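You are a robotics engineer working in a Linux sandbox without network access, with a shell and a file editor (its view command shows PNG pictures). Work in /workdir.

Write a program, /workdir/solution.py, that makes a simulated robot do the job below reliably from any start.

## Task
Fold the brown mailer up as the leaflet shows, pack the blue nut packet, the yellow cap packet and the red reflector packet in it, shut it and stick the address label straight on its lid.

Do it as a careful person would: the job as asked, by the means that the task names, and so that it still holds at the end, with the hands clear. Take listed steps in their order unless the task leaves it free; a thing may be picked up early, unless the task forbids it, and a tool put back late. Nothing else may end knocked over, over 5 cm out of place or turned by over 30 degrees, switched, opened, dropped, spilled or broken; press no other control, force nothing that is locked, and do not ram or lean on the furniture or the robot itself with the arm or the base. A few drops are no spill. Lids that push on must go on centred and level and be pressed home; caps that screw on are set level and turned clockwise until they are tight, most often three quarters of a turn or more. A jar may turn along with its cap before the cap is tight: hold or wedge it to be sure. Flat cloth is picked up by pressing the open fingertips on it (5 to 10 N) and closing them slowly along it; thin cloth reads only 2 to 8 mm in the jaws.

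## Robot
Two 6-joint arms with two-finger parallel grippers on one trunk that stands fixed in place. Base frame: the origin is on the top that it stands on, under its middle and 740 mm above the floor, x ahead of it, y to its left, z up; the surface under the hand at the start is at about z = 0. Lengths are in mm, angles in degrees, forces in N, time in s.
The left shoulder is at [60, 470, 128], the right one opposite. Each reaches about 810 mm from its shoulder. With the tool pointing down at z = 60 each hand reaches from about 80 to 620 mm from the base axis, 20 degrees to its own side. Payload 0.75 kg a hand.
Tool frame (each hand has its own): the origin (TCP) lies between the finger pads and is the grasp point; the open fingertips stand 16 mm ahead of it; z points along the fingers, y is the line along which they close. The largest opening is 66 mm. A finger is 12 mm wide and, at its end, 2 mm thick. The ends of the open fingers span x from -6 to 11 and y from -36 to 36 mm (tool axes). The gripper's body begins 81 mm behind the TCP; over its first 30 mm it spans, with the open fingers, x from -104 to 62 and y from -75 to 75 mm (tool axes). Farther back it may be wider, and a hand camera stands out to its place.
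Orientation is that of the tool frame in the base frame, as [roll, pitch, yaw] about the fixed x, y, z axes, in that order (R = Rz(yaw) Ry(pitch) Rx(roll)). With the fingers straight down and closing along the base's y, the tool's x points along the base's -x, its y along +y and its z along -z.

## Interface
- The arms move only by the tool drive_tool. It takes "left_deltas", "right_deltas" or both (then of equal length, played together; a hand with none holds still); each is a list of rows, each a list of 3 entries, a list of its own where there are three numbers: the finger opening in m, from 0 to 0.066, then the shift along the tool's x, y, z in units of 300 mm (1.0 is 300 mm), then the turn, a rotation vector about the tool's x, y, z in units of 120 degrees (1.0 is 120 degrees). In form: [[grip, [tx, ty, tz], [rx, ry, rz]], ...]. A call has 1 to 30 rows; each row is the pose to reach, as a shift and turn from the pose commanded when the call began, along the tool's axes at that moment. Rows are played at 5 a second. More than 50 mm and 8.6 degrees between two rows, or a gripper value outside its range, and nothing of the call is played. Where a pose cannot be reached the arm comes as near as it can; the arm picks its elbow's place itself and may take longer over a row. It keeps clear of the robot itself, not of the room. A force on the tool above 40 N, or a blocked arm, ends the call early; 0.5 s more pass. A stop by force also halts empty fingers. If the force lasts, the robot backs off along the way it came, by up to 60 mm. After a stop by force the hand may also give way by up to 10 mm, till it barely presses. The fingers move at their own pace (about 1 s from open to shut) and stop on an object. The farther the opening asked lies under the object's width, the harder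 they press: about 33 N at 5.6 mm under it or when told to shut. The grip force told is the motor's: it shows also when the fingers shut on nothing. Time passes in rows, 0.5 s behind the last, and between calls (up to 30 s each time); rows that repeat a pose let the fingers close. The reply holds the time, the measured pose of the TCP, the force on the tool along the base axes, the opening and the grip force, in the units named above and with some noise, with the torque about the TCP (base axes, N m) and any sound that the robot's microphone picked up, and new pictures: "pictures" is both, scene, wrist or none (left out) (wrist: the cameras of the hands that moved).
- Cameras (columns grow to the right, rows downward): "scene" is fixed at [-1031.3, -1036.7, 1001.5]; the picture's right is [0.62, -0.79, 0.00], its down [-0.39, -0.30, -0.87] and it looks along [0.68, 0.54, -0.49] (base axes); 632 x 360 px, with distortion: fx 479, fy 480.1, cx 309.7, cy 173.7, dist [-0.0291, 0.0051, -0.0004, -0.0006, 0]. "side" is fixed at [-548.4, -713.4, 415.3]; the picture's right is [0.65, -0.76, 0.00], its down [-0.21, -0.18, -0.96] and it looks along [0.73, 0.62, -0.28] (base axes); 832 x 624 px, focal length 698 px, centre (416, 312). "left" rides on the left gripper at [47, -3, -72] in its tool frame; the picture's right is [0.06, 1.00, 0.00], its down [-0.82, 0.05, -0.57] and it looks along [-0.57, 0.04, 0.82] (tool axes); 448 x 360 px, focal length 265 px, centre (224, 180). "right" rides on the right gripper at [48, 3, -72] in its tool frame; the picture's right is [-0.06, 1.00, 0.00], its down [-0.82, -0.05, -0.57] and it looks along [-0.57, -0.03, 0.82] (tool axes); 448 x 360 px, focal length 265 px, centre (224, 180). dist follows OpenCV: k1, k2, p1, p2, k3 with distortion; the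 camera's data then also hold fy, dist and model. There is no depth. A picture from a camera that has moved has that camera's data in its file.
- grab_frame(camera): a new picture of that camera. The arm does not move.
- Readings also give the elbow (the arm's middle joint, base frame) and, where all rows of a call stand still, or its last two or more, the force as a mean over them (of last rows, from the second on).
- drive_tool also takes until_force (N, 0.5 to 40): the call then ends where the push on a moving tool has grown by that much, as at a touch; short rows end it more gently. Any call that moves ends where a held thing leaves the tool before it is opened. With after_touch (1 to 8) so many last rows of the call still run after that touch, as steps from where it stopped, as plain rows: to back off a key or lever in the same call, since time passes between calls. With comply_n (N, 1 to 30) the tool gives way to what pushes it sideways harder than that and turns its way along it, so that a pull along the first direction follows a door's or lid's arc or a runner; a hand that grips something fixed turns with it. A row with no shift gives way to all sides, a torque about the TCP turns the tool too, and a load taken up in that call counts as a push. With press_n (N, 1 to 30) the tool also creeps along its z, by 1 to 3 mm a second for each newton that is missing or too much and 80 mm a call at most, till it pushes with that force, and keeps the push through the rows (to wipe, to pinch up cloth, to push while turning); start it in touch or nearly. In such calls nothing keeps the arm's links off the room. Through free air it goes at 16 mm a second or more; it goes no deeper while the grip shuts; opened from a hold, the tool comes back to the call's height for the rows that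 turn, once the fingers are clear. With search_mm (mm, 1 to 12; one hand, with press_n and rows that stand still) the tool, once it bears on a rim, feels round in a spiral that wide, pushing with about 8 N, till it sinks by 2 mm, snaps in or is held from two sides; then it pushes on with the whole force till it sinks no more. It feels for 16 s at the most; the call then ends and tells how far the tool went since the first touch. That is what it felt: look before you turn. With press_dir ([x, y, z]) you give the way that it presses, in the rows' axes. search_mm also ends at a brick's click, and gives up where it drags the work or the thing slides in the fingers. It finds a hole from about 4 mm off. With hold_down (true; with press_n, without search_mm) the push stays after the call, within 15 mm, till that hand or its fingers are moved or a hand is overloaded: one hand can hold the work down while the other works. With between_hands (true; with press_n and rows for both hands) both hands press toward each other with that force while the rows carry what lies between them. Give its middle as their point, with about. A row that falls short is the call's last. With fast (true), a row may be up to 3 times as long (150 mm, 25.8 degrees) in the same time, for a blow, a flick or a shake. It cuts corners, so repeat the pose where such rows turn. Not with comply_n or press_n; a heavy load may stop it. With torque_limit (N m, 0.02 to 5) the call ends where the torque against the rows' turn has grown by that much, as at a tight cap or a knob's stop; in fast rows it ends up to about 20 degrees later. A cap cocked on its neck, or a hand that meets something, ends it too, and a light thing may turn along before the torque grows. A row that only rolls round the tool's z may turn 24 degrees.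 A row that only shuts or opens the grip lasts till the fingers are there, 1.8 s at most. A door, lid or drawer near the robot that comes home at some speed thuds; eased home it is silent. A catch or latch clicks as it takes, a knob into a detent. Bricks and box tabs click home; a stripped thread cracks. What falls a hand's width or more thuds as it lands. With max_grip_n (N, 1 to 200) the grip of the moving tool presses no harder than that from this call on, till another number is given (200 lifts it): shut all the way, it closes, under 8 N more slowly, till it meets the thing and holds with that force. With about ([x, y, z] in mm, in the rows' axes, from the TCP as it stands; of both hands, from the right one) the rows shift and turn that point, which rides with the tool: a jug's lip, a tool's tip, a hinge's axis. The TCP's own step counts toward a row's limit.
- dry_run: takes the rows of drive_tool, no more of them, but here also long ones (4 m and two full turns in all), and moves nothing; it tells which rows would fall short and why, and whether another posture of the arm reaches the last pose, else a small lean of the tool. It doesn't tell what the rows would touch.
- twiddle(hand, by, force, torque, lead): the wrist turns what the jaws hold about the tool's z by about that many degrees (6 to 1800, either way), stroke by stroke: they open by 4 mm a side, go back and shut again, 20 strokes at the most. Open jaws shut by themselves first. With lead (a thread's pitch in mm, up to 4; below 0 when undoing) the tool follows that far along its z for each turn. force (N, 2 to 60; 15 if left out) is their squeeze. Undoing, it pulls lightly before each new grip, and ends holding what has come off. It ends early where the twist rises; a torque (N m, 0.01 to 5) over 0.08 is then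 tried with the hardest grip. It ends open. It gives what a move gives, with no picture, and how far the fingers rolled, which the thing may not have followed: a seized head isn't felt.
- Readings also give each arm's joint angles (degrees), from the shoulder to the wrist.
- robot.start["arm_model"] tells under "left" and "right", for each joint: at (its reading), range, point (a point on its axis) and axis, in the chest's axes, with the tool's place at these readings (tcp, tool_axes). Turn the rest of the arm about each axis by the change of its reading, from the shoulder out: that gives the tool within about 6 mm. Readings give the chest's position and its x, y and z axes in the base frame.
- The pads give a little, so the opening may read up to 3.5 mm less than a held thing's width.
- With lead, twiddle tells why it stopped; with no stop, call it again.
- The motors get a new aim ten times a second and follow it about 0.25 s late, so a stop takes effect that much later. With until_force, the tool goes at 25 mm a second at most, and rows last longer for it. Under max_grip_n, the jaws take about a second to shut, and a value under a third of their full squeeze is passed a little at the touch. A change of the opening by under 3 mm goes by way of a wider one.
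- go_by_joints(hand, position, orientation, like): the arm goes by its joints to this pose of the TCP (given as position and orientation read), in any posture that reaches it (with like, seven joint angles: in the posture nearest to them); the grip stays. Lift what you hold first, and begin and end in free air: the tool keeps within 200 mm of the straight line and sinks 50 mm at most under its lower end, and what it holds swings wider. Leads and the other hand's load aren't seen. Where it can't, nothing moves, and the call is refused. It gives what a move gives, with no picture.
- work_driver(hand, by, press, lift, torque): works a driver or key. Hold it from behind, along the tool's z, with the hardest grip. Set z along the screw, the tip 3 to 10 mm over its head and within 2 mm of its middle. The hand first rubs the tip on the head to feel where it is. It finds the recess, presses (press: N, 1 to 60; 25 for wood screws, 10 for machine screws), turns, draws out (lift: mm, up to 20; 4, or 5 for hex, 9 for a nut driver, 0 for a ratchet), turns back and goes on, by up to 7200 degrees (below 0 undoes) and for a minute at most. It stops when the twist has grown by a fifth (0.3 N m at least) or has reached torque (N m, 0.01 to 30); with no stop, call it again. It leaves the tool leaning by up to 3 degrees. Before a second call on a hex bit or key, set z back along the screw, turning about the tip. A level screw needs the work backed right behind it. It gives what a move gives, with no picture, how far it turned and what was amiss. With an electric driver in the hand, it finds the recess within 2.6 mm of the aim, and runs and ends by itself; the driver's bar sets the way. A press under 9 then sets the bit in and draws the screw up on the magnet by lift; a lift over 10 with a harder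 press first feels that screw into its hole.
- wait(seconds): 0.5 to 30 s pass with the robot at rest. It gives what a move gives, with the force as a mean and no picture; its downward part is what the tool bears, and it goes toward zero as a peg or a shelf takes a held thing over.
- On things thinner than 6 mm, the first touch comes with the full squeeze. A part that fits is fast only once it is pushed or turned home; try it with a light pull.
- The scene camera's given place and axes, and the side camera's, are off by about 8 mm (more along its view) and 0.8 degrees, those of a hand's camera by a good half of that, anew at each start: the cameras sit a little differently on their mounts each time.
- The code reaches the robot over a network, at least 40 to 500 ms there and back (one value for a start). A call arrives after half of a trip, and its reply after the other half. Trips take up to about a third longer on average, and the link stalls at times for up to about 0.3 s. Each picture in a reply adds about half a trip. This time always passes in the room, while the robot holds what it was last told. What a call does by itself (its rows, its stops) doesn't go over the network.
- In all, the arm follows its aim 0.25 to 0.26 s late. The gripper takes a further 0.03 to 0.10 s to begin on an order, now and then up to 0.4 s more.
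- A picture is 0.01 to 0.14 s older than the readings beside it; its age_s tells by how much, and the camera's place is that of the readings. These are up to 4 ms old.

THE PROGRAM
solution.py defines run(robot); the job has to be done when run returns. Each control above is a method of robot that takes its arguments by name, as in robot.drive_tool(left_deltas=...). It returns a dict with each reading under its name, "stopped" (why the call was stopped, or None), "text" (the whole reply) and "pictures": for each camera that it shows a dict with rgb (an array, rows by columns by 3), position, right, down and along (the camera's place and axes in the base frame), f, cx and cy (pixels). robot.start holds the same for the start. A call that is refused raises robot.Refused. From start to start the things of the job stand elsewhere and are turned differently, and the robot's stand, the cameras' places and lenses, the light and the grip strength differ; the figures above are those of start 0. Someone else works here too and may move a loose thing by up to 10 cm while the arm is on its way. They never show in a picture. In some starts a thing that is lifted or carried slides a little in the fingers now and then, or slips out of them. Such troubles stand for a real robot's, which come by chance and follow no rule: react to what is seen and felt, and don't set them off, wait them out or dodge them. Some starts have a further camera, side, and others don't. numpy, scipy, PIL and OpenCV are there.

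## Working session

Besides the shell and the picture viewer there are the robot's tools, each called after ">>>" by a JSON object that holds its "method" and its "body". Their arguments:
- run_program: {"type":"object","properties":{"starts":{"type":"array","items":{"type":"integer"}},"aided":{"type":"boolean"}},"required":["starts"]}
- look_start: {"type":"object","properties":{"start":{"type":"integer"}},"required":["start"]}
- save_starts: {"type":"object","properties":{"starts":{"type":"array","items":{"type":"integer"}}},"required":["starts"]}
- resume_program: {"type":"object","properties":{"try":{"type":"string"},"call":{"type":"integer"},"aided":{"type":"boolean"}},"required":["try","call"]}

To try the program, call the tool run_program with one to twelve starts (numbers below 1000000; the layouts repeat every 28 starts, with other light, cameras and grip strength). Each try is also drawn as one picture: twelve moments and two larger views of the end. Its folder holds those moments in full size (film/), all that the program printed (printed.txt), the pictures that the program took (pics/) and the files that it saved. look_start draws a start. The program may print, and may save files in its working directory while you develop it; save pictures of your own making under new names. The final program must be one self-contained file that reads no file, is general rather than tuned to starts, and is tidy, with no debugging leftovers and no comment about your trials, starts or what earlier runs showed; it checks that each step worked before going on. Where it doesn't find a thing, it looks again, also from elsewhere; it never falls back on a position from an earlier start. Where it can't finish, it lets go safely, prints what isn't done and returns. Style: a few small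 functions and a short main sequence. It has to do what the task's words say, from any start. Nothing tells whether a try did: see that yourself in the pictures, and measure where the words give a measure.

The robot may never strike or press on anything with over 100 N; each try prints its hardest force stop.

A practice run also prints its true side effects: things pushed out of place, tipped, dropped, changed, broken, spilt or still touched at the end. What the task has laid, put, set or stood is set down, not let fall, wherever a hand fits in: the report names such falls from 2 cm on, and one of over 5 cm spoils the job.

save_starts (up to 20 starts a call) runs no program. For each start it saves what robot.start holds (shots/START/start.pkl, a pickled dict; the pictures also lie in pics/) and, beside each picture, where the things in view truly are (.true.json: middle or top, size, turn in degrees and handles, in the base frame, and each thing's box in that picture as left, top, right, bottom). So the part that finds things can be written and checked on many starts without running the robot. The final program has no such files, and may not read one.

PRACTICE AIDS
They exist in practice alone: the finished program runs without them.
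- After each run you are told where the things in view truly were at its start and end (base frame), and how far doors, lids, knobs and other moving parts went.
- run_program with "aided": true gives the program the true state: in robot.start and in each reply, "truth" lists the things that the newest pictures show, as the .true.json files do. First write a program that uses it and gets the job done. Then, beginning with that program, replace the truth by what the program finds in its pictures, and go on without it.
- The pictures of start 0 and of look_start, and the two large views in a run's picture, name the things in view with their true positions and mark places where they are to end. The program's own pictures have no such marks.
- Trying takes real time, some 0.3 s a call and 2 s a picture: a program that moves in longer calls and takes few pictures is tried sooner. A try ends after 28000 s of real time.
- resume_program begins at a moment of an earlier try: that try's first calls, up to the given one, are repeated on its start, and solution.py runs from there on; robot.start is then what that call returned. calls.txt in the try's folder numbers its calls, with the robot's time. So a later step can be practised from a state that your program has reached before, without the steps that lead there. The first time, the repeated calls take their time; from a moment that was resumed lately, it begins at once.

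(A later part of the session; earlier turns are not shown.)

>>> {"method": "run_program", "body": {"starts": [143,141,137,148,149,150,151,152], "aided": true}}

```text
start 143: the program ran to its end; ended at 1030 s after 481 calls; force stops 0; side effects: none; picture: runs/059_start143/film.png
truly, at the start (base frame, mm): brown mailer middle [120.0, 162.0, 2.0], turned -72.0 degrees; blue nut packet middle [72.0, -148.0, 20.0], turned -20.0 degrees; brown mailer inside top [124.0, 163.0, 3.0], turned -72.0 degrees; yellow cap packet middle [52.0, -226.0, 20.0], turned -16.0 degrees; red reflector packet middle [155.0, -217.0, 20.0], turned -106.0 degrees; address label middle [248.0, -247.0, 87.0], turned -108.0 degrees; brown mailer right back ear middle [238.0, 74.0, 2.0], turned to 0.0 degrees (shut 90.0, open 0.0); brown mailer right lid wing middle [317.0, 112.0, 2.0], turned to 0.0 degrees (shut 90.0, open 0.0); brown mailer right inner wall middle [180.0, -21.0, 2.0], turned to 0.0 degrees (shut 90.0, open 0.0); brown mailer right wall top middle [170.0, 9.0, 2.0], turned to 0.0 degrees (shut 90.0, open 0.0); brown mailer right outer wall middle [160.0, 40.0, 2.0], turned to -0.0 degrees (shut 90.0, open 0.0); label feeder middle [289.0, -261.0, 49.0], turned -108.0 degrees; brown mailer back wall middle [202.0, 189.0, 2.0], turned to -0.0 degrees (shut 90.0, open 0.0); brown mailer lid middle [282.0, 215.0, 2.0], turned to -0.0 degrees (shut 90.0, open 0.0); brown mailer right front ear middle [77.0, 22.0, 2.0], turned to -0.0 degrees (shut 90.0, open 0.0); spares board middle [183.0, -226.0, 6.0], turned -108.0 degrees
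truly, at the end (base frame, mm): brown mailer middle [278.0, 51.0, 2.0], turned -92.0 degrees; blue nut packet middle [281.0, -7.0, 11.0], turned 179.0 degrees; brown mailer inside top [282.0, 51.0, 3.0], turned -92.0 degrees; yellow cap packet middle [285.0, 103.0, 11.0], turned 179.0 degrees; red reflector packet middle [286.0, 49.0, 11.0], turned -2.0 degrees; address label middle [279.0, 33.0, 60.0], turned -92.0 degrees; brown mailer left wall top middle [281.0, 146.0, 61.0], turned to 82.5 degrees (shut 90.0, open 0.0); brown mailer right wall top middle [275.0, -44.0, 61.0], turned to 85.1 degrees (shut 90.0, open 0.0); brown mailer right front ear middle [241.0, -43.0, 32.0], turned to 89.5 degrees (shut 90.0, open 0.0); brown mailer left front ear middle [247.0, 147.0, 32.0], turned to 89.5 degrees (shut 90.0, open 0.0); brown mailer left lid wing middle [287.0, 138.0, 36.0], turned to 89.0 degrees (shut 90.0, open 0.0); brown mailer right lid wing middle [281.0, -37.0, 36.0], turned to 89.0 degrees (shut 90.0, open 0.0); brown mailer right outer wall middle [275.0, -48.0, 31.0], turned to 89.5 degrees (shut 90.0, open 0.0); brown mailer left outer wall middle [281.0, 149.0, 31.0], turned to 89.5 degrees (shut 90.0, open 0.0); brown mailer left inner wall middle [281.0, 142.0, 32.0], turned to 96.8 degrees (shut 90.0, open 0.0); brown mailer right inner wall middle [275.0, -40.0, 32.0], turned to 94.2 degrees (shut 90.0, open 0.0)
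truly, parts that move: brown mailer right back ear turns from 90 (shut) to 0 (open) degrees: 0 at the start, -5.1 to 161.8 on the way, 89.5 at the end; brown mailer right lid wing turns from 90 (shut) to 0 (open) degrees: 0 at the start, -0.5 to 164.7 on the way, 89 at the end; brown mailer right inner wall turns from 90 (shut) to 0 (open) degrees: 0 at the start, 0 to 110.4 on the way, 94.2 at the end; brown mailer right wall top turns from 90 (shut) to 0 (open) degrees: 0 at the start, -1.1 to 98.5 on the way, 85.1 at the end; brown mailer right outer wall turns from 90 (shut) to 0 (open) degrees: -0 at the start, -6.9 to 90.4 on the way, 89.5 at the end; brown mailer back wall turns from 90 (shut) to 0 (open) degrees: -0 at the start, -0.1 to 90.5 on the way, 85.8 at the end; brown mailer lid turns from 90 (shut) to 0 (open) degrees: -0 at the start, -0.1 to 96.6 on the way, 96.6 at the end; brown mailer right front ear turns from 90 (shut) to 0 (open) degrees: -0 at the start, -34 to 157.6 on the way, 89.5 at the end
done 14 ['label'] cpu 27

start 141: the program ran to its end; ended at 1267 s after 492 calls; force stops 0; side effects: none; picture: runs/059_start141/film.png
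truly, at the start (base frame, mm): brown mailer middle [115.0, 213.0, 2.0], turned -82.0 degrees; blue nut packet middle [14.0, -118.0, 20.0], turned -3.0 degrees; yellow cap packet middle [17.0, -198.0, 20.0], turned 1.0 degrees; red reflector packet middle [113.0, -160.0, 20.0], turned -89.0 degrees; address label middle [211.0, -163.0, 87.0], turned -91.0 degrees; mailer leaflet middle [502.0, 170.0, 133.0], turned -89.0 degrees; brown mailer right lid wing middle [300.0, 130.0, 2.0], turned to 0.0 degrees (shut 90.0, open 0.0); label feeder middle [254.0, -164.0, 49.0], turned -91.0 degrees; brown mailer right back ear middle [216.0, 107.0, 2.0], turned to 0.0 degrees (shut 90.0, open 0.0); brown mailer lid middle [283.0, 238.0, 2.0], turned to -0.0 degrees (shut 90.0, open 0.0); brown mailer tuck flap middle [363.0, 249.0, 2.0], turned to -0.0 degrees (shut 90.0, open 0.0); brown mailer back wall middle [200.0, 225.0, 2.0], turned to -0.0 degrees (shut 90.0, open 0.0); brown mailer right outer wall middle [133.0, 86.0, 2.0], turned to -0.0 degrees (shut 90.0, open 0.0); brown mailer right wall top middle [138.0, 54.0, 2.0], turned to 0.0 degrees (shut 90.0, open 0.0); brown mailer right inner wall middle [142.0, 22.0, 2.0], turned to 0.0 degrees (shut 90.0, open 0.0); spares board middle [143.0, -161.0, 6.0], turned -91.0 degrees
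truly, at the end (base frame, mm): brown mailer middle [278.0, 55.0, 2.0], turned -91.0 degrees; blue nut packet middle [284.0, -1.0, 11.0], turned -179.0 degrees; brown mailer inside top [282.0, 55.0, 3.0], turned -91.0 degrees; yellow cap packet middle [285.0, 109.0, 11.0], turned 178.0 degrees; red reflector packet middle [282.0, 54.0, 11.0], turned -1.0 degrees; address label middle [274.0, 39.0, 60.0], turned -91.0 degrees; label feeder middle [254.0, -164.0, 49.0], turned -91.0 degrees; brown mailer right wall top middle [276.0, -40.0, 61.0], turned to 81.8 degrees (shut 90.0, open 0.0); brown mailer left wall top middle [281.0, 150.0, 61.0], turned to 81.1 degrees (shut 90.0, open 0.0); brown mailer right front ear middle [242.0, -39.0, 32.0], turned to 89.5 degrees (shut 90.0, open 0.0); brown mailer right lid wing middle [281.0, -32.0, 36.0], turned to 89.0 degrees (shut 90.0, open 0.0); brown mailer right outer wall middle [276.0, -43.0, 31.0], turned to 89.5 degrees (shut 90.0, open 0.0); brown mailer left lid wing middle [285.0, 142.0, 36.0], turned to 89.0 degrees (shut 90.0, open 0.0); brown mailer right inner wall middle [276.0, -36.0, 33.0], turned to 97.4 degrees (shut 90.0, open 0.0); brown mailer left front ear middle [247.0, 151.0, 32.0], turned to 89.5 degrees (shut 90.0, open 0.0); brown mailer left outer wall middle [281.0, 154.0, 31.0], turned to 89.6 degrees (shut 90.0, open 0.0)
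truly, parts that move: brown mailer right lid wing turns from 90 (shut) to 0 (open) degrees: 0 at the start, 0 to 162.2 on the way, 89 at the end; brown mailer right back ear turns from 90 (shut) to 0 (open) degrees: 0 at the start, -4.9 to 158.3 on the way, 89.5 at the end; brown mailer lid turns from 90 (shut) to 0 (open) degrees: -0 at the start, -0.6 to 95.7 on the way, 95.7 at the end; brown mailer tuck flap turns from 90 (shut) to 0 (open) degrees: -0 at the start, -0 to 120.3 on the way, 83.3 at the end; brown mailer back wall turns from 90 (shut) to 0 (open) degrees: -0 at the start, -0 to 91.5 on the way, 86.7 at the end; brown mailer right outer wall turns from 90 (shut) to 0 (open) degrees: -0 at the start, -8.8 to 90.4 on the way, 89.5 at the end; brown mailer right wall top turns from 90 (shut) to 0 (open) degrees: 0 at the start, -0.9 to 98.1 on the way, 81.8 at the end; brown mailer right inner wall turns from 90 (shut) to 0 (open) degrees: 0 at the start, 0 to 115.7 on the way, 97.4 at the end
done 14 ['label'] cpu 27

start 137: the program ran to its end; ended at 1174 s after 460 calls; force stops 0; side effects: none; picture: runs/059_start137/film.png
truly, at the start (base frame, mm): brown mailer middle [108.0, 187.0, 2.0], turned -127.0 degrees; blue nut packet middle [31.0, -138.0, 20.0], turned -1.0 degrees; yellow cap packet middle [38.0, -217.0, 20.0], turned 3.0 degrees; red reflector packet middle [132.0, -175.0, 20.0], turned -87.0 degrees; address label middle [230.0, -173.0, 87.0], turned -89.0 degrees; label feeder middle [273.0, -172.0, 49.0], turned -89.0 degrees; brown mailer tuck flap middle [308.0, 35.0, 2.0], turned to -0.0 degrees (shut 90.0, open 0.0); brown mailer lid middle [244.0, 84.0, 2.0], turned to -0.0 degrees (shut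 90.0, open 0.0); brown mailer left lid wing middle [310.0, 170.0, 2.0], turned to 0.0 degrees (shut 90.0, open 0.0); mailer leaflet middle [533.0, 185.0, 133.0], turned -100.0 degrees; brown mailer right lid wing middle [179.0, -3.0, 2.0], turned to 0.0 degrees (shut 90.0, open 0.0); brown mailer back wall middle [177.0, 135.0, 2.0], turned to -0.0 degrees (shut 90.0, open 0.0); spares board middle [162.0, -174.0, 6.0], turned -89.0 degrees; brown mailer left back ear middle [248.0, 231.0, 2.0], turned to 0.0 degrees (shut 90.0, open 0.0); brown mailer right back ear middle [103.0, 40.0, 2.0], turned to 0.0 degrees (shut 90.0, open 0.0); brown mailer left outer wall middle [185.0, 289.0, 2.0], turned to -0.0 degrees (shut 90.0, open 0.0)
truly, at the end (base frame, mm): brown mailer middle [270.0, 60.0, 2.0], turned -92.0 degrees; blue nut packet middle [275.0, 1.0, 11.0], turned -177.0 degrees; brown mailer inside top [274.0, 60.0, 3.0], turned -92.0 degrees; yellow cap packet middle [278.0, 111.0, 11.0], turned 178.0 degrees; red reflector packet middle [275.0, 57.0, 11.0], turned -1.0 degrees; address label middle [270.0, 41.0, 60.0], turned -92.0 degrees; brown mailer left wall top middle [273.0, 155.0, 61.0], turned to 81.1 degrees (shut 90.0, open 0.0); label feeder middle [273.0, -172.0, 49.0], turned -89.0 degrees; brown mailer right wall top middle [267.0, -35.0, 61.0], turned to 81.6 degrees (shut 90.0, open 0.0); brown mailer left front ear middle [239.0, 156.0, 32.0], turned to 89.5 degrees (shut 90.0, open 0.0); brown mailer left lid wing middle [277.0, 147.0, 37.0], turned to 89.0 degrees (shut 90.0, open 0.0); brown mailer left outer wall middle [273.0, 159.0, 31.0], turned to 89.6 degrees (shut 90.0, open 0.0); brown mailer left inner wall middle [273.0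, 151.0, 33.0], turned to 98.1 degrees (shut 90.0, open 0.0); brown mailer left back ear middle [306.0, 154.0, 31.0], turned to 89.5 degrees (shut 90.0, open 0.0); brown mailer right front ear middle [233.0, -34.0, 32.0], turned to 89.5 degrees (shut 90.0, open 0.0); brown mailer right outer wall middle [267.0, -38.0, 31.0], turned to 89.5 degrees (shut 90.0, open 0.0)
truly, parts that move: brown mailer tuck flap turns from 90 (shut) to 0 (open) degrees: -0 at the start, -0 to 120.6 on the way, 84 at the end; brown mailer lid turns from 90 (shut) to 0 (open) degrees: -0 at the start, -0.1 to 95 on the way, 95 at the end; brown mailer left lid wing turns from 90 (shut) to 0 (open) degrees: 0 at the start, 0 to 161 on the way, 89 at the end; brown mailer right lid wing turns from 90 (shut) to 0 (open) degrees: 0 at the start, -0.2 to 164.9 on the way, 89 at the end; brown mailer back wall turns from 90 (shut) to 0 (open) degrees: -0 at the start, -0 to 91.2 on the way, 87.4 at the end; brown mailer left back ear turns from 90 (shut) to 0 (open) degrees: 0 at the start, -1.2 to 170.9 on the way, 89.5 at the end; brown mailer right back ear turns from 90 (shut) to 0 (open) degrees: 0 at the start, -4.9 to 160.6 on the way, 89.5 at the end; brown mailer left outer wall turns from 90 (shut) to 0 (open) degrees: -0 at the start, -0 to 90.4 on the way, 89.6 at the end
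done 14 ['label'] cpu 26

start 148: the program ran to its end; ended at 1068 s after 479 calls; force stops 0; side effects: none; picture: runs/059_start148/film.png
truly, at the start (base frame, mm): brown mailer middle [78.0, 177.0, 2.0], turned -108.0 degrees; blue nut packet middle [37.0, -170.0, 20.0], turned -15.0 degrees; brown mailer inside top [82.0, 176.0, 3.0], turned -108.0 degrees; yellow cap packet middle [24.0, -249.0, 20.0], turned -11.0 degrees; red reflector packet middle [126.0, -231.0, 20.0], turned -101.0 degrees; address label middle [221.0, -253.0, 87.0], turned -103.0 degrees; label feeder middle [263.0, -262.0, 49.0], turned -103.0 degrees; yellow cloth middle [376.0, 582.0, 18.0], its own corners [[260.0, 544.0, 1.0], [351.0, 577.0, 1.0], [494.0, 677.0, 1.0], [386.0, 536.0, 55.0]], 21% lying open; spares board middle [155.0, -238.0, 6.0], turned -103.0 degrees; brown mailer left lid wing middle [274.0, 228.0, 2.0], turned to 0.0 degrees (shut 90.0, open 0.0); brown mailer left inner wall middle [137.0, 361.0, 2.0], turned to 0.0 degrees (shut 90.0, open 0.0); brown mailer left back ear middle [195.0, 265.0, 2.0], turned to 0.0 degrees (shut 90.0, open 0.0); brown mailer left wall top middle [127.0, 330.0, 2.0], turned to 0.0 degrees (shut 90.0, open 0.0); mailer leaflet middle [520.0, 124.0, 133.0], turned -92.0 degrees; brown mailer left outer wall middle [117.0, 299.0, 2.0], turned to -0.0 degrees (shut 90.0, open 0.0)
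truly, at the end (base frame, mm): brown mailer middle [275.0, 56.0, 2.0], turned -92.0 degrees; blue nut packet middle [280.0, 1.0, 11.0], turned 180.0 degrees; brown mailer inside top [279.0, 56.0, 3.0], turned -92.0 degrees; yellow cap packet middle [285.0, 108.0, 11.0], turned 178.0 degrees; red reflector packet middle [282.0, 56.0, 11.0], turned -1.0 degrees; address label middle [275.0, 38.0, 60.0], turned -92.0 degrees; brown mailer right wall top middle [273.0, -39.0, 61.0], turned to 82.8 degrees (shut 90.0, open 0.0); brown mailer left wall top middle [278.0, 151.0, 61.0], turned to 79.6 degrees (shut 90.0, open 0.0); brown mailer right front ear middle [238.0, -38.0, 32.0], turned to 89.4 degrees (shut 90.0, open 0.0); brown mailer right lid wing middle [279.0, -32.0, 36.0], turned to 89.0 degrees (shut 90.0, open 0.0); brown mailer right outer wall middle [272.0, -42.0, 31.0], turned to 89.5 degrees (shut 90.0, open 0.0); brown mailer right inner wall middle [273.0, -35.0, 32.0], turned to 96.4 degrees (shut 90.0, open 0.0); label feeder middle [263.0, -262.0, 49.0], turned -103.0 degrees; brown mailer right back ear middle [306.0, -40.0, 31.0], turned to 89.5 degrees (shut 90.0, open 0.0); brown mailer left front ear middle [244.0, 152.0, 32.0], turned to 89.5 degrees (shut 90.0, open 0.0); brown mailer left lid wing middle [284.0, 143.0, 36.0], turned to 89.0 degrees (shut 90.0, open 0.0)
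truly, parts that move: brown mailer left lid wing turns from 90 (shut) to 0 (open) degrees: 0 at the start, 0 to 164.8 on the way, 89 at the end; brown mailer left inner wall turns from 90 (shut) to 0 (open) degrees: 0 at the start, 0 to 118.8 on the way, 99.6 at the end; brown mailer left back ear turns from 90 (shut) to 0 (open) degrees: 0 at the start, -1.1 to 172 on the way, 89.5 at the end; brown mailer left wall top turns from 90 (shut) to 0 (open) degrees: 0 at the start, 0 to 93.3 on the way, 79.6 at the end; brown mailer left outer wall turns from 90 (shut) to 0 (open) degrees: -0 at the start, -0 to 90.4 on the way, 89.6 at the end; brown mailer left front ear turns from 90 (shut) to 0 (open) degrees: -0 at the start, -28.9 to 165.9 on the way, 89.5 at the end; brown mailer back wall turns from 90 (shut) to 0 (open) degrees: -0 at the start, -0 to 90.3 on the way, 85.9 at the end; brown mailer lid turns from 90 (shut) to 0 (open) degrees: -0 at the start, -0.1 to 96.5 on the way, 96.5 at the end
blue packet: stopped in row 1 (right hand): the held thing left the tool; the commanded pose is now the measured one
done 14 ['label'] cpu 28

start 149: the program ran to its end; ended at 1112 s after 501 calls; force stops 0; side effects: none; picture: runs/059_start149/film.png
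truly, at the start (base frame, mm): brown mailer middle [66.0, 182.0, 2.0], turned -64.0 degrees; blue nut packet middle [53.0, -115.0, 20.0], turned -4.0 degrees; brown mailer inside top [69.0, 183.0, 3.0], turned -64.0 degrees; yellow cap packet middle [56.0, -195.0, 20.0], turned 0.0 degrees; red reflector packet middle [152.0, -158.0, 20.0], turned -90.0 degrees; address label middle [250.0, -160.0, 87.0], turned -92.0 degrees; label feeder middle [293.0, -162.0, 49.0], turned -92.0 degrees; brown mailer right lid wing middle [267.0, 157.0, 2.0], turned to 0.0 degrees (shut 90.0, open 0.0); mailer leaflet middle [531.0, 179.0, 133.0], turned -77.0 degrees; brown mailer right back ear middle [194.0, 110.0, 2.0], turned to 0.0 degrees (shut 90.0, open 0.0); spares board middle [182.0, -159.0, 6.0], turned -92.0 degrees; brown mailer right inner wall middle [149.0, 7.0, 2.0], turned to 0.0 degrees (shut 90.0, open 0.0); brown mailer right wall top middle [135.0, 36.0, 2.0], turned to 0.0 degrees (shut 90.0, open 0.0); brown mailer lid middle [219.0, 255.0, 2.0], turned to -0.0 degrees (shut 90.0, open 0.0); brown mailer tuck flap middle [292.0, 290.0, 2.0], turned to -0.0 degrees (shut 90.0, open 0.0); brown mailer right outer wall middle [121.0, 66.0, 2.0], turned to -0.0 degrees (shut 90.0, open 0.0)
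truly, at the end (base frame, mm): brown mailer middle [276.0, 57.0, 2.0], turned -93.0 degrees; blue nut packet middle [279.0, -2.0, 11.0], turned 179.0 degrees; brown mailer inside top [280.0, 57.0, 3.0], turned -93.0 degrees; yellow cap packet middle [285.0, 111.0, 11.0], turned 176.0 degrees; red reflector packet middle [282.0, 55.0, 11.0], turned -3.0 degrees; address label middle [275.0, 40.0, 60.0], turned -94.0 degrees; brown mailer left wall top middle [281.0, 152.0, 61.0], turned to 81.0 degrees (shut 90.0, open 0.0); brown mailer right wall top middle [271.0, -38.0, 61.0], turned to 79.7 degrees (shut 90.0, open 0.0); label feeder middle [293.0, -162.0, 49.0], turned -92.0 degrees; brown mailer left front ear middle [247.0, 154.0, 32.0], turned to 89.5 degrees (shut 90.0, open 0.0); brown mailer left lid wing middle [284.0, 144.0, 37.0], turned to 89.0 degrees (shut 90.0, open 0.0); brown mailer left outer wall middle [281.0, 156.0, 31.0], turned to 89.6 degrees (shut 90.0, open 0.0); brown mailer left inner wall middle [281.0, 148.0, 33.0], turned to 98.3 degrees (shut 90.0, open 0.0); brown mailer right front ear middle [236.0, -36.0, 32.0], turned to 89.5 degrees (shut 90.0, open 0.0); brown mailer right lid wing middle [274.0, -30.0, 37.0], turned to 89.0 degrees (shut 90.0, open 0.0); brown mailer left back ear middle [313.0, 150.0, 30.0], turned to 89.5 degrees (shut 90.0, open 0.0)
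truly, parts that move: brown mailer right lid wing turns from 90 (shut) to 0 (open) degrees: 0 at the start, -0.8 to 164.1 on the way, 89 at the end; brown mailer right back ear turns from 90 (shut) to 0 (open) degrees: 0 at the start, -4.7 to 162.9 on the way, 89.5 at the end; brown mailer right inner wall turns from 90 (shut) to 0 (open) degrees: 0 at the start, 0 to 116.6 on the way, 99.5 at the end; brown mailer right wall top turns from 90 (shut) to 0 (open) degrees: 0 at the start, -1.1 to 92.1 on the way, 79.7 at the end; brown mailer lid turns from 90 (shut) to 0 (open) degrees: -0 at the start, -0.1 to 93.7 on the way, 93.6 at the end; brown mailer tuck flap turns from 90 (shut) to 0 (open) degrees: -0 at the start, -0 to 133.3 on the way, 85.5 at the end; brown mailer right outer wall turns from 90 (shut) to 0 (open) degrees: -0 at the start, -4.6 to 90.4 on the way, 89.6 at the end; brown mailer left lid wing turns from 90 (shut) to 0 (open) degrees: 0 at the start, -0.5 to 164.4 on the way, 89 at the end
lid: the lid has sprung open
done 14 ['label'] cpu 29

start 150: the program ran to its end; ended at 1174 s after 561 calls; force stops 0; side effects: none; picture: runs/059_start150/film.png
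truly, at the start (base frame, mm): brown mailer middle [60.0, 219.0, 2.0], turned -120.0 degrees; blue nut packet middle [45.0, -132.0, 20.0], turned 1.0 degrees; brown mailer inside top [64.0, 217.0, 3.0], turned -120.0 degrees; yellow cap packet middle [55.0, -211.0, 20.0], turned 5.0 degrees; red reflector packet middle [147.0, -166.0, 20.0], turned -85.0 degrees; address label middle [245.0, -160.0, 87.0], turned -87.0 degrees; label feeder middle [288.0, -157.0, 49.0], turned -87.0 degrees; mailer leaflet middle [493.0, 217.0, 133.0], turned -76.0 degrees; brown mailer tuck flap middle [277.0, 92.0, 2.0], turned to -0.0 degrees (shut 90.0, open 0.0); brown mailer left lid wing middle [263.0, 226.0, 2.0], turned to 0.0 degrees (shut 90.0, open 0.0); brown mailer lid middle [207.0, 133.0, 2.0], turned to -0.0 degrees (shut 90.0, open 0.0); spares board middle [177.0, -164.0, 6.0], turned -87.0 degrees; brown mailer left back ear middle [194.0, 280.0, 2.0], turned to 0.0 degrees (shut 90.0, open 0.0); brown mailer back wall middle [135.0, 176.0, 2.0], turned to -0.0 degrees (shut 90.0, open 0.0); brown mailer right lid wing middle [153.0, 39.0, 2.0], turned to 0.0 degrees (shut 90.0, open 0.0); brown mailer right back ear middle [73.0, 73.0, 2.0], turned to 0.0 degrees (shut 90.0, open 0.0)
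truly, at the end (base frame, mm): brown mailer middle [275.0, 57.0, 2.0], turned -94.0 degrees; blue nut packet middle [278.0, 2.0, 11.0], turned 178.0 degrees; yellow cap packet middle [287.0, 110.0, 11.0], turned 176.0 degrees; red reflector packet middle [281.0, 58.0, 11.0], turned -3.0 degrees; address label middle [276.0, 40.0, 60.0], turned -93.0 degrees; brown mailer right wall top middle [269.0, -38.0, 61.0], turned to 78.1 degrees (shut 90.0, open 0.0); brown mailer left wall top middle [281.0, 152.0, 61.0], turned to 79.6 degrees (shut 90.0, open 0.0); label feeder middle [288.0, -157.0, 49.0], turned -87.0 degrees; brown mailer right front ear middle [235.0, -36.0, 32.0], turned to 89.5 degrees (shut 90.0, open 0.0); brown mailer right lid wing middle [276.0, -30.0, 36.0], turned to 89.0 degrees (shut 90.0, open 0.0); brown mailer right outer wall middle [269.0, -41.0, 31.0], turned to 89.6 degrees (shut 90.0, open 0.0); brown mailer right inner wall middle [270.0, -34.0, 33.0], turned to 101.1 degrees (shut 90.0, open 0.0); brown mailer left front ear middle [247.0, 154.0, 32.0], turned to 89.5 degrees (shut 90.0, open 0.0); brown mailer left lid wing middle [287.0, 144.0, 36.0], turned to 89.0 degrees (shut 90.0, open 0.0); brown mailer left outer wall middle [282.0, 156.0, 31.0], turned to 89.6 degrees (shut 90.0, open 0.0); brown mailer left inner wall middle [281.0, 149.0, 33.0], turned to 99.6 degrees (shut 90.0, open 0.0)
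truly, parts that move: brown mailer tuck flap turns from 90 (shut) to 0 (open) degrees: -0 at the start, -0 to 122.5 on the way, 81.8 at the end; brown mailer left lid wing turns from 90 (shut) to 0 (open) degrees: 0 at the start, -0.4 to 167.2 on the way, 89 at the end; brown mailer lid turns from 90 (shut) to 0 (open) degrees: -0 at the start, -0.5 to 96.9 on the way, 96.9 at the end; brown mailer left back ear turns from 90 (shut) to 0 (open) degrees: 0 at the start, -1.1 to 169.9 on the way, 89.5 at the end; brown mailer back wall turns from 90 (shut) to 0 (open) degrees: -0 at the start, -0.5 to 89.9 on the way, 85.5 at the end; brown mailer right lid wing turns from 90 (shut) to 0 (open) degrees: 0 at the start, -0.2 to 166.7 on the way, 89 at the end; brown mailer right back ear turns from 90 (shut) to 0 (open) degrees: 0 at the start, -4.3 to 160.9 on the way, 89.5 at the end; brown mailer left inner wall turns from 90 (shut) to 0 (open) degrees: 0 at the start, 0 to 117.5 on the way, 99.6 at the end
front wall: stopped in row 17 (left hand): the held thing left the tool; the commanded pose is now the measured one
done 14 ['label'] cpu 36

start 151: the program ran to its end; ended at 1041 s after 465 calls; force stops 0; side effects: none; picture: runs/059_start151/film.png
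truly, at the start (base frame, mm): brown mailer middle [103.0, 177.0, 2.0], turned -128.0 degrees; blue nut packet middle [49.0, -169.0, 20.0], turned -7.0 degrees; brown mailer inside top [106.0, 174.0, 3.0], turned -128.0 degrees; yellow cap packet middle [47.0, -249.0, 20.0], turned -3.0 degrees; red reflector packet middle [145.0, -217.0, 20.0], turned -93.0 degrees; address label middle [243.0, -226.0, 87.0], turned -95.0 degrees; yellow cloth middle [376.0, 582.0, 18.0], its own corners [[260.0, 544.0, 1.0], [351.0, 577.0, 1.0], [494.0, 676.0, 1.0], [387.0, 536.0, 55.0]], 21% lying open; label feeder middle [286.0, -229.0, 49.0], turned -95.0 degrees; brown mailer left inner wall middle [222.0, 328.0, 2.0], turned to 0.0 degrees (shut 90.0, open 0.0); brown mailer left wall top middle [202.0, 303.0, 2.0], turned to 0.0 degrees (shut 90.0, open 0.0); spares board middle [175.0, -220.0, 6.0], turned -95.0 degrees; brown mailer left outer wall middle [182.0, 277.0, 2.0], turned to -0.0 degrees (shut 90.0, open 0.0); brown mailer left back ear middle [244.0, 218.0, 2.0], turned to 0.0 degrees (shut 90.0, open 0.0); mailer leaflet middle [507.0, 129.0, 133.0], turned -99.0 degrees; brown mailer left front ear middle [110.0, 323.0, 2.0], turned to -0.0 degrees (shut 90.0, open 0.0); brown mailer left lid wing middle [305.0, 156.0, 2.0], turned to 0.0 degrees (shut 90.0, open 0.0)
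truly, at the end (base frame, mm): brown mailer middle [266.0, 46.0, 2.0], turned -93.0 degrees; blue nut packet middle [272.0, -14.0, 11.0], turned 179.0 degrees; brown mailer inside top [270.0, 46.0, 3.0], turned -93.0 degrees; yellow cap packet middle [274.0, 97.0, 11.0], turned 177.0 degrees; red reflector packet middle [272.0, 44.0, 11.0], turned -3.0 degrees; address label middle [268.0, 28.0, 60.0], turned -93.0 degrees; brown mailer left wall top middle [270.0, 142.0, 61.0], turned to 79.0 degrees (shut 90.0, open 0.0); brown mailer right wall top middle [262.0, -49.0, 61.0], turned to 80.0 degrees (shut 90.0, open 0.0); label feeder middle [286.0, -229.0, 49.0], turned -95.0 degrees; brown mailer left front ear middle [236.0, 143.0, 32.0], turned to 89.5 degrees (shut 90.0, open 0.0); brown mailer left lid wing middle [277.0, 133.0, 36.0], turned to 89.0 degrees (shut 90.0, open 0.0); brown mailer left outer wall middle [271.0, 145.0, 31.0], turned to 89.6 degrees (shut 90.0, open 0.0); brown mailer left inner wall middle [270.0, 138.0, 33.0], turned to 100.2 degrees (shut 90.0, open 0.0); brown mailer right front ear middle [227.0, -47.0, 32.0], turned to 89.4 degrees (shut 90.0, open 0.0); brown mailer right outer wall middle [261.0, -52.0, 31.0], turned to 89.6 degrees (shut 90.0, open 0.0); brown mailer right lid wing middle [269.0, -41.0, 36.0], turned to 89.0 degrees (shut 90.0, open 0.0)
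truly, parts that move: brown mailer left inner wall turns from 90 (shut) to 0 (open) degrees: 0 at the start, 0 to 119.6 on the way, 100.2 at the end; brown mailer left wall top turns from 90 (shut) to 0 (open) degrees: 0 at the start, 0 to 85 on the way, 79 at the end; brown mailer left outer wall turns from 90 (shut) to 0 (open) degrees: -0 at the start, -0 to 91.5 on the way, 89.6 at the end; brown mailer left back ear turns from 90 (shut) to 0 (open) degrees: 0 at the start, -1.2 to 172 on the way, 89.5 at the end; brown mailer left front ear turns from 90 (shut) to 0 (open) degrees: -0 at the start, -27.5 to 165.3 on the way, 89.5 at the end; brown mailer left lid wing turns from 90 (shut) to 0 (open) degrees: 0 at the start, -0.1 to 166.3 on the way, 89 at the end; brown mailer front wall turns from 90 (shut) to 0 (open) degrees: 0 at the start, 0 to 149.2 on the way, 83.4 at the end; brown mailer back wall turns from 90 (shut) to 0 (open) degrees: -0 at the start, -0 to 91.3 on the way, 85 at the end
done 14 ['label'] cpu 27

start 152: the program ran to its end; ended at 1251 s after 479 calls; force stops 0; side effects: none; picture: runs/059_start152/film.png
truly, at the start (base frame, mm): brown mailer middle [78.0, 215.0, 2.0], turned -111.0 degrees; blue nut packet middle [22.0, -144.0, 20.0], turned -2.0 degrees; brown mailer inside top [82.0, 214.0, 3.0], turned -111.0 degrees; yellow cap packet middle [28.0, -224.0, 20.0], turned 2.0 degrees; red reflector packet middle [122.0, -183.0, 20.0], turned -88.0 degrees; address label middle [220.0, -182.0, 87.0], turned -90.0 degrees; label feeder middle [263.0, -182.0, 49.0], turned -90.0 degrees; brown mailer tuck flap middle [312.0, 124.0, 2.0], turned to -0.0 degrees (shut 90.0, open 0.0); mailer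 leaflet middle [501.0, 186.0, 133.0], turned -75.0 degrees; brown mailer lid middle [237.0, 153.0, 2.0], turned to -0.0 degrees (shut 90.0, open 0.0); brown mailer right lid wing middle [198.0, 52.0, 2.0], turned to 0.0 degrees (shut 90.0, open 0.0); brown mailer left lid wing middle [277.0, 254.0, 2.0], turned to 0.0 degrees (shut 90.0, open 0.0); brown mailer back wall middle [158.0, 184.0, 2.0], turned to -0.0 degrees (shut 90.0, open 0.0); spares board middle [152.0, -183.0, 6.0], turned -90.0 degrees; brown mailer right back ear middle [113.0, 73.0, 2.0], turned to 0.0 degrees (shut 90.0, open 0.0); brown mailer left back ear middle [200.0, 296.0, 2.0], turned to 0.0 degrees (shut 90.0, open 0.0)
truly, at the end (base frame, mm): brown mailer middle [276.0, 52.0, 2.0], turned -91.0 degrees; blue nut packet middle [282.0, -8.0, 11.0], turned -179.0 degrees; yellow cap packet middle [284.0, 104.0, 11.0], turned 179.0 degrees; red reflector packet middle [281.0, 50.0, 11.0], turned 0.0 degrees; address label middle [277.0, 34.0, 60.0], turned -91.0 degrees; brown mailer left wall top middle [277.0, 147.0, 61.0], turned to 81.2 degrees (shut 90.0, open 0.0); brown mailer right wall top middle [274.0, -43.0, 61.0], turned to 84.4 degrees (shut 90.0, open 0.0); label feeder middle [263.0, -182.0, 49.0], turned -90.0 degrees; brown mailer left lid wing middle [282.0, 139.0, 36.0], turned to 89.0 degrees (shut 90.0, open 0.0); brown mailer left front ear middle [244.0, 148.0, 31.0], turned to 89.5 degrees (shut 90.0, open 0.0); brown mailer left outer wall middle [277.0, 150.0, 31.0], turned to 89.6 degrees (shut 90.0, open 0.0); brown mailer left inner wall middle [277.0, 143.0, 33.0], turned to 98.0 degrees (shut 90.0, open 0.0); brown mailer right front ear middle [241.0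, -43.0, 31.0], turned to 89.5 degrees (shut 90.0, open 0.0); brown mailer left back ear middle [311.0, 147.0, 31.0], turned to 89.5 degrees (shut 90.0, open 0.0); brown mailer right lid wing middle [279.0, -35.0, 36.0], turned to 89.0 degrees (shut 90.0, open 0.0); brown mailer right outer wall middle [274.0, -47.0, 31.0], turned to 89.5 degrees (shut 90.0, open 0.0)
truly, parts that move: brown mailer tuck flap turns from 90 (shut) to 0 (open) degrees: -0 at the start, -0 to 122 on the way, 83.5 at the end; brown mailer lid turns from 90 (shut) to 0 (open) degrees: -0 at the start, -0.1 to 95.5 on the way, 95.5 at the end; brown mailer right lid wing turns from 90 (shut) to 0 (open) degrees: 0 at the start, -0.1 to 164 on the way, 89 at the end; brown mailer left lid wing turns from 90 (shut) to 0 (open) degrees: 0 at the start, 0 to 168.3 on the way, 89 at the end; brown mailer back wall turns from 90 (shut) to 0 (open) degrees: -0 at the start, -0 to 90.8 on the way, 86.9 at the end; brown mailer right back ear turns from 90 (shut) to 0 (open) degrees: 0 at the start, -4.6 to 160.9 on the way, 89.5 at the end; brown mailer left back ear turns from 90 (shut) to 0 (open) degrees: 0 at the start, -1.1 to 172 on the way, 89.5 at the end; brown mailer left wall top turns from 90 (shut) to 0 (open) degrees: 0 at the start, 0 to 98.2 on the way, 81.2 at the end
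done 14 ['label'] cpu 28
```

```bash
cd /workdir; awk '/== tuck flap/{f=1} /== label/{f=0} f' runs/059_start149/log.txt | cut -c1-210; for d in runs/059_*; do echo $d $(grep "^==" $d/log.txt | awk '{printf "%s ", $NF}'); done
```

```text
== tuck flap 390
391 travel:838<approach<pinch t=854 box=[227 61 -1]t0 R[-41 -96 89] e[0 1 1] F[0 1 0] g=33.9 
392 LOOK approach:897<pinch<grab_side lr ok 291/1.00 0.2s err=[2.5 -2.0 -1.0] front=88(85) Louter=96(90) Rtop=83(80)
393 pinch:911<grab_side<tuck t=857 box=[227 61 -1]t0 R[-23 -95 42] e[0 1 -0] F[1 1 1] g=33.9 
394 pinch:912<grab_side<tuck t=859 box=[228 63 -2]t0 R[-21 -98 41] e[1 1 -1] F[0 1 5] g=8.3 
395 tuck:1364 t=860 box=[228 63 -2]t0 R[-21 -98 41] e[1 1 -1] F[1 4 13] g=8.3 
396 LOOK inspect:888<tuck l ok 263/1.00 0.2s err=[2.9 -2.4 -0.2] front=88(85) Louter=96(90) Rtop=83(80) Rinner=97(100)
397 travel:838<pinch<tuck t=864 box=[228 63 -2]t0 L[39 59 239] e[0 -1 0] F[-1 0 2] g=44.2 
398 pinch:911<tuck t=866 box=[228 63 -2]t0 L[53 34 194] e[0 1 -0] F[0 0 2] g=44.2 
399 pinch:912<tuck t=868 box=[227 63 -2]t0 L[54 33 193] e[-1 1 -1] F[1 0 5] g=1.9 tuck=17
401 tuck:1369 t=876 box=[228 62 -2]t0 L[44 33 187] e[1 -1 -0] F[1 -2 0] g=1.9 tuck=46
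402 release:863<tuck t=879 box=[228 62 -2]t0 R[-42 -98 86] e[-1 0 -2] F[0 0 -2] g=30.4 
403 tuck:1371 t=881 box=[228 62 -2]t0 R[-71 -156 88] e[0 2 -1] F[1 4 -0] g=30.4 
404 travel:838<watch<tuck t=884 box=[229 62 -2]t1 R[-9 -182 261] e[1 0 -1] F[3 3 2] g=30.4 tuck=44
405 watch:880<tuck t=886 box=[230 62 -2]t1 R[-10 -182 261] e[1 0 -1] F[0 3 1] g=65.9 
406 tuck:1374 t=891 box=[229 63 -2]t0 L[-51 34 122] e[-1 1 -3] F[1 2 4] g=1.9 Lwing=88 lid=58 Rwing=88 tuck=42
407 tuck:1375 t=893 box=[230 63 -2]t0 L[-19 33 156] e[0 0 -1] F[-2 0 1] g=1.9 Lwing=86 lid=34 Rwing=85 tuck=54
408 release:863<tuck t=896 box=[230 63 -2]t0 L[-100 83 161] e[1 2 -2] F[0 -3 -2] g=23.7 lid=28 tuck=51
409 travel:838<watch<inspect t=900 box=[230 63 -2]t0 L[1 170 265] e[-2 2 2] F[-2 0 -2] g=23.7 
410 watch:880<inspect t=902 box=[230 63 -2]t0 L[2 170 266] e[-1 2 3] F[1 -1 0] g=65.9 
411 LOOK inspect:888 lr ok 576/0.99 0.3s err=[2.6 -2.9 -0.4] front=88(85) Louter=96(90) Rtop=83(80)
== lid 411
412 travel:838<tuck_in<shut t=907 box=[230 63 -2]t0 R[85 -25 94] e[2 -2 -1] F[1 1 2] g=0.0 
413 tuck_in:1394<shut t=908 box=[228 63 -2]t0 R[65 -3 41] e[0 0 -4] F[6 5 -1] g=0.0 
414 travel:838<tuck_in<shut t=912 box=[228 63 -2]t0 L[2 -5 203] e[-2 -2 -2] F[0 -1 1] g=44.2 
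415 tuck_in:1396<shut t=913 box=[227 63 -2]t0 L[4 -2 176] e[-1 0 1] F[0 0 2] g=44.2 
416 tuck_in:1399<shut t=918 box=[227 63 -2]t0 L[-2 -3 99] e[4 0 1] F[-3 0 3] g=42.2 R[65 -4 44] e[-1 -1 -1] F[4 3 -2] g=0.0 Lwing=88 lid=50 Rwing=88 tuck=128
417 tuck_in:1400<shut t=921 box=[226 63 -2]t0 L[-9 -3 74] e[2 0 5] F[-3 3 10] g=45.1 lid=72 tuck=133
418 tuck_in:1402<shut t=923 box=[228 63 -2]t0 L[-20 -3 69] e[4 -1 2] F[2 -2 3] g=65.9 R[64 -4 45] e[-1 0 -0] F[2 3 -1] g=0.0 lid=74 tuck=97
419 tuck_in:1403<shut t=926 box=[217 64 -3]t0 L[-22 -3 63] e[4 0 10] F[-2 7 22] g=65.6 lid=81 tuck=94
420 tuck_in:1404<shut t=927 box=[217 64 -3]t0 L[-22 -3 63] e[4 0 10] F[1 4 24] g=65.3 
421 let_up:859<tuck_in<shut t=929 box=[214 64 -3]t0 L[-24 -3 142] e[-1 0 -1] F[0 0 -1] g=65.9 lid=49 tuck=74
422 tuck_in:1407<shut t=931 box=[214 64 -3]t0 R[99 -20 165] e[0 2 0] F[-1 0 -2] g=0.0 
423 travel:838<watch<inspect t=934 box=[214 64 -3]t0 L[20 167 262] e[3 -1 -1] F[2 -2 2] g=65.9 
424 watch:880<inspect<tucked t=935 box=[214 64 -3]t0 L[19 167 263] e[2 -1 0] F[1 -2 2] g=65.9 
425 travel:838<watch<inspect t=938 box=[214 64 -3]t0 R[8 -181 264] e[0 3 2] F[1 3 3] g=0.0 
426 watch:880<inspect<tucked t=939 box=[214 64 -3]t0 R[8 -183 263] e[-1 1 1] F[1 3 1] g=65.6 
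427 LOOK inspect:888<tucked<shut lr ok 250/0.59 408/0.82 0.6s err=[2.3 -3.0 0.1] front=88(84) tuck=18(74) Louter=96(90) Rtop=83(80)
428 LOOK inspect:888 lr ok 413/0.82 498/1.00 0.5s err=[1.8 -3.2 0.1] front=88(84) Louter=96(90) Rtop=83(80)
429 travel:838<tuck_in<shut t=946 box=[214 64 -3]t0 R[84 -23 93] e[2 0 -2] F[1 0 1] g=0.0 
430 tuck_in:1394<shut t=948 box=[212 64 -2]t0 R[64 -5 42] e[0 -1 -3] F[4 5 -1] g=0.0 
431 travel:838<tuck_in<shut t=951 box=[212 64 -2]t0 L[-30 1 154] e[-1 3 2] F[-1 0 1] g=43.8 
432 tuck_in:1396<shut t=952 box=[212 64 -2]t0 L[-30 -2 123] e[-1 0 1] F[0 -1 2] g=43.8 
433 tuck_in:1399<shut t=954 box=[212 63 -2]t0 L[-11 -3 98] e[-1 -1 -1] F[-4 0 2] g=44.2 R[63 -5 42] e[0 -2 -3] F[4 3 -1] g=0.0 lid=55 tuck=121
434 tuck_in:1400<shut t=956 box=[212 63 -2]t0 L[-18 -3 72] e[-3 -2 3] F[-4 2 9] g=45.1 lid=76
435 tuck_in:1402<shut t=958 box=[212 63 -2]t0 L[-24 -3 67] e[2 -1 0] F[1 -3 3] g=65.9 R[64 -5 43] e[0 -2 -2] F[0 0 -1] g=0.0 tuck=95
436 tuck_in:1403<shut t=961 box=[205 65 -3]t0 L[-30 -4 54] e[2 0 1] F[0 1 4] g=65.9 lid=91 tuck=88
437 tuck_in:1404<shut t=962 box=[205 65 -3]t0 L[-31 -3 51] e[2 1 -2] F[2 0 9] g=65.9 lid=94 tuck=86
438 let_up:859<tuck_in<shut t=964 box=[205 65 -3]t0 L[-34 -5 141] e[-1 -1 -3] F[0 0 -2] g=65.9 
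439 tuck_in:1407<shut t=966 box=[205 65 -3]t0 R[91 -24 162] e[0 -1 -3] F[0 0 -3] g=0.0 
440 travel:838<watch<inspect t=970 box=[205 65 -3]t0 L[20 168 263] e[0 0 -0] F[2 -1 2] g=65.9 
441 watch:880<inspect<tucked t=970 box=[205 65 -3]t0 L[21 169 263] e[1 1 -0] F[2 -3 2] g=65.9 
442 travel:838<watch<inspect t=973 box=[205 65 -3]t0 R[12 -183 262] e[-2 1 0] F[2 3 2] g=0.0 
443 watch:880<inspect<tucked t=975 box=[205 65 -3]t0 R[12 -183 262] e[-2 1 0] F[2 3 2] g=65.6 
444 LOOK inspect:888<tucked<shut lr ok 427/1.00 0.3s err=[2.4 -2.2 -0.4] front=89(84) Louter=96(90) Rtop=83(80)
445 travel:838<make_room<shut t=981 box=[205 65 -3]t0 L[-83 -3 35] e[-2 -1 -1] F[-1 0 2] g=65.9 
446 make_room:1415<shut t=985 box=[274 61 -3]t0 L[-66 -3 38] e[-1 -1 2] F[-2 3 2] g=65.9 lid=90 tuck=89
447 make_room:1416<shut t=986 box=[274 61 -3]t0 L[-78 -2 90] e[0 0 -1] F[1 0 -1] g=65.9 
448 travel:838<watch<inspect t=990 box=[274 61 -3]t0 L[-32 172 264] e[0 0 -0] F[2 -2 0] g=65.9 
449 watch:880<inspect<tucked t=991 box=[274 61 -3]t0 L[-32 172 264] e[0 1 -0] F[2 -2 2] g=65.9 
450 LOOK inspect:888<tucked<shut lr ok 596/0.99 0.2s err=[1.8 -2.6 -0.4] front=89(84) Louter=94(90) Rtop=83(80)
451 travel:838<press_lid<shut t=998 box=[274 61 -3]t0 L[-20 -3 92] e[2 -1 -1] F[0 -1 2] g=0.0 
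452 press_lid:1431<shut t=1000 box=[274 61 -3]t0 L[-23 -2 64] e[1 0 2] F[0 0 3] g=0.0 lid=92 tuck=87
453 press_lid:1432<shut t=1001 box=[274 61 -3]t0 L[-23 -1 61] e[1 1 -1] F[2 -2 12] g=0.0 lid=94
454 let_up:859<press_lid<shut t=1003 box=[274 61 -3]t0 L[-24 -1 100] e[-1 1 -2] F[0 0 -2] g=0.0 
455 travel:838<watch<inspect t=1008 box=[274 61 -3]t0 L[-31 168 264] e[0 1 -0] F[2 -3 1] g=0.0 
456 watch:880<inspect t=1010 box=[274 61 -3]t0 L[-30 168 265] e[1 1 0] F[1 -1 0] g=65.9 
457 LOOK inspect:888 lr ok 568/0.99 0.2s err=[1.9 -2.8 -0.4] front=89(84) Louter=96(90) Rtop=83(80)
runs/059_start137 33 83 115 144 182 210 252 273 294 314 339 364 385 414
runs/059_start141 33 105 150 179 217 245 287 308 329 349 374 399 420 449
runs/059_start143 33 88 137 166 207 235 277 298 319 339 364 389 410 439
runs/059_start148 33 91 124 153 191 219 261 297 318 338 363 388 409 438
runs/059_start149 33 85 135 164 202 230 272 293 314 340 365 390 411 457
runs/059_start150 33 183 216 245 283 311 353 374 395 415 440 465 486 515
runs/059_start151 33 86 122 151 189 217 259 280 301 321 346 371 392 421
runs/059_start152 33 100 134 163 201 229 271 292 313 333 358 383 404 433
```

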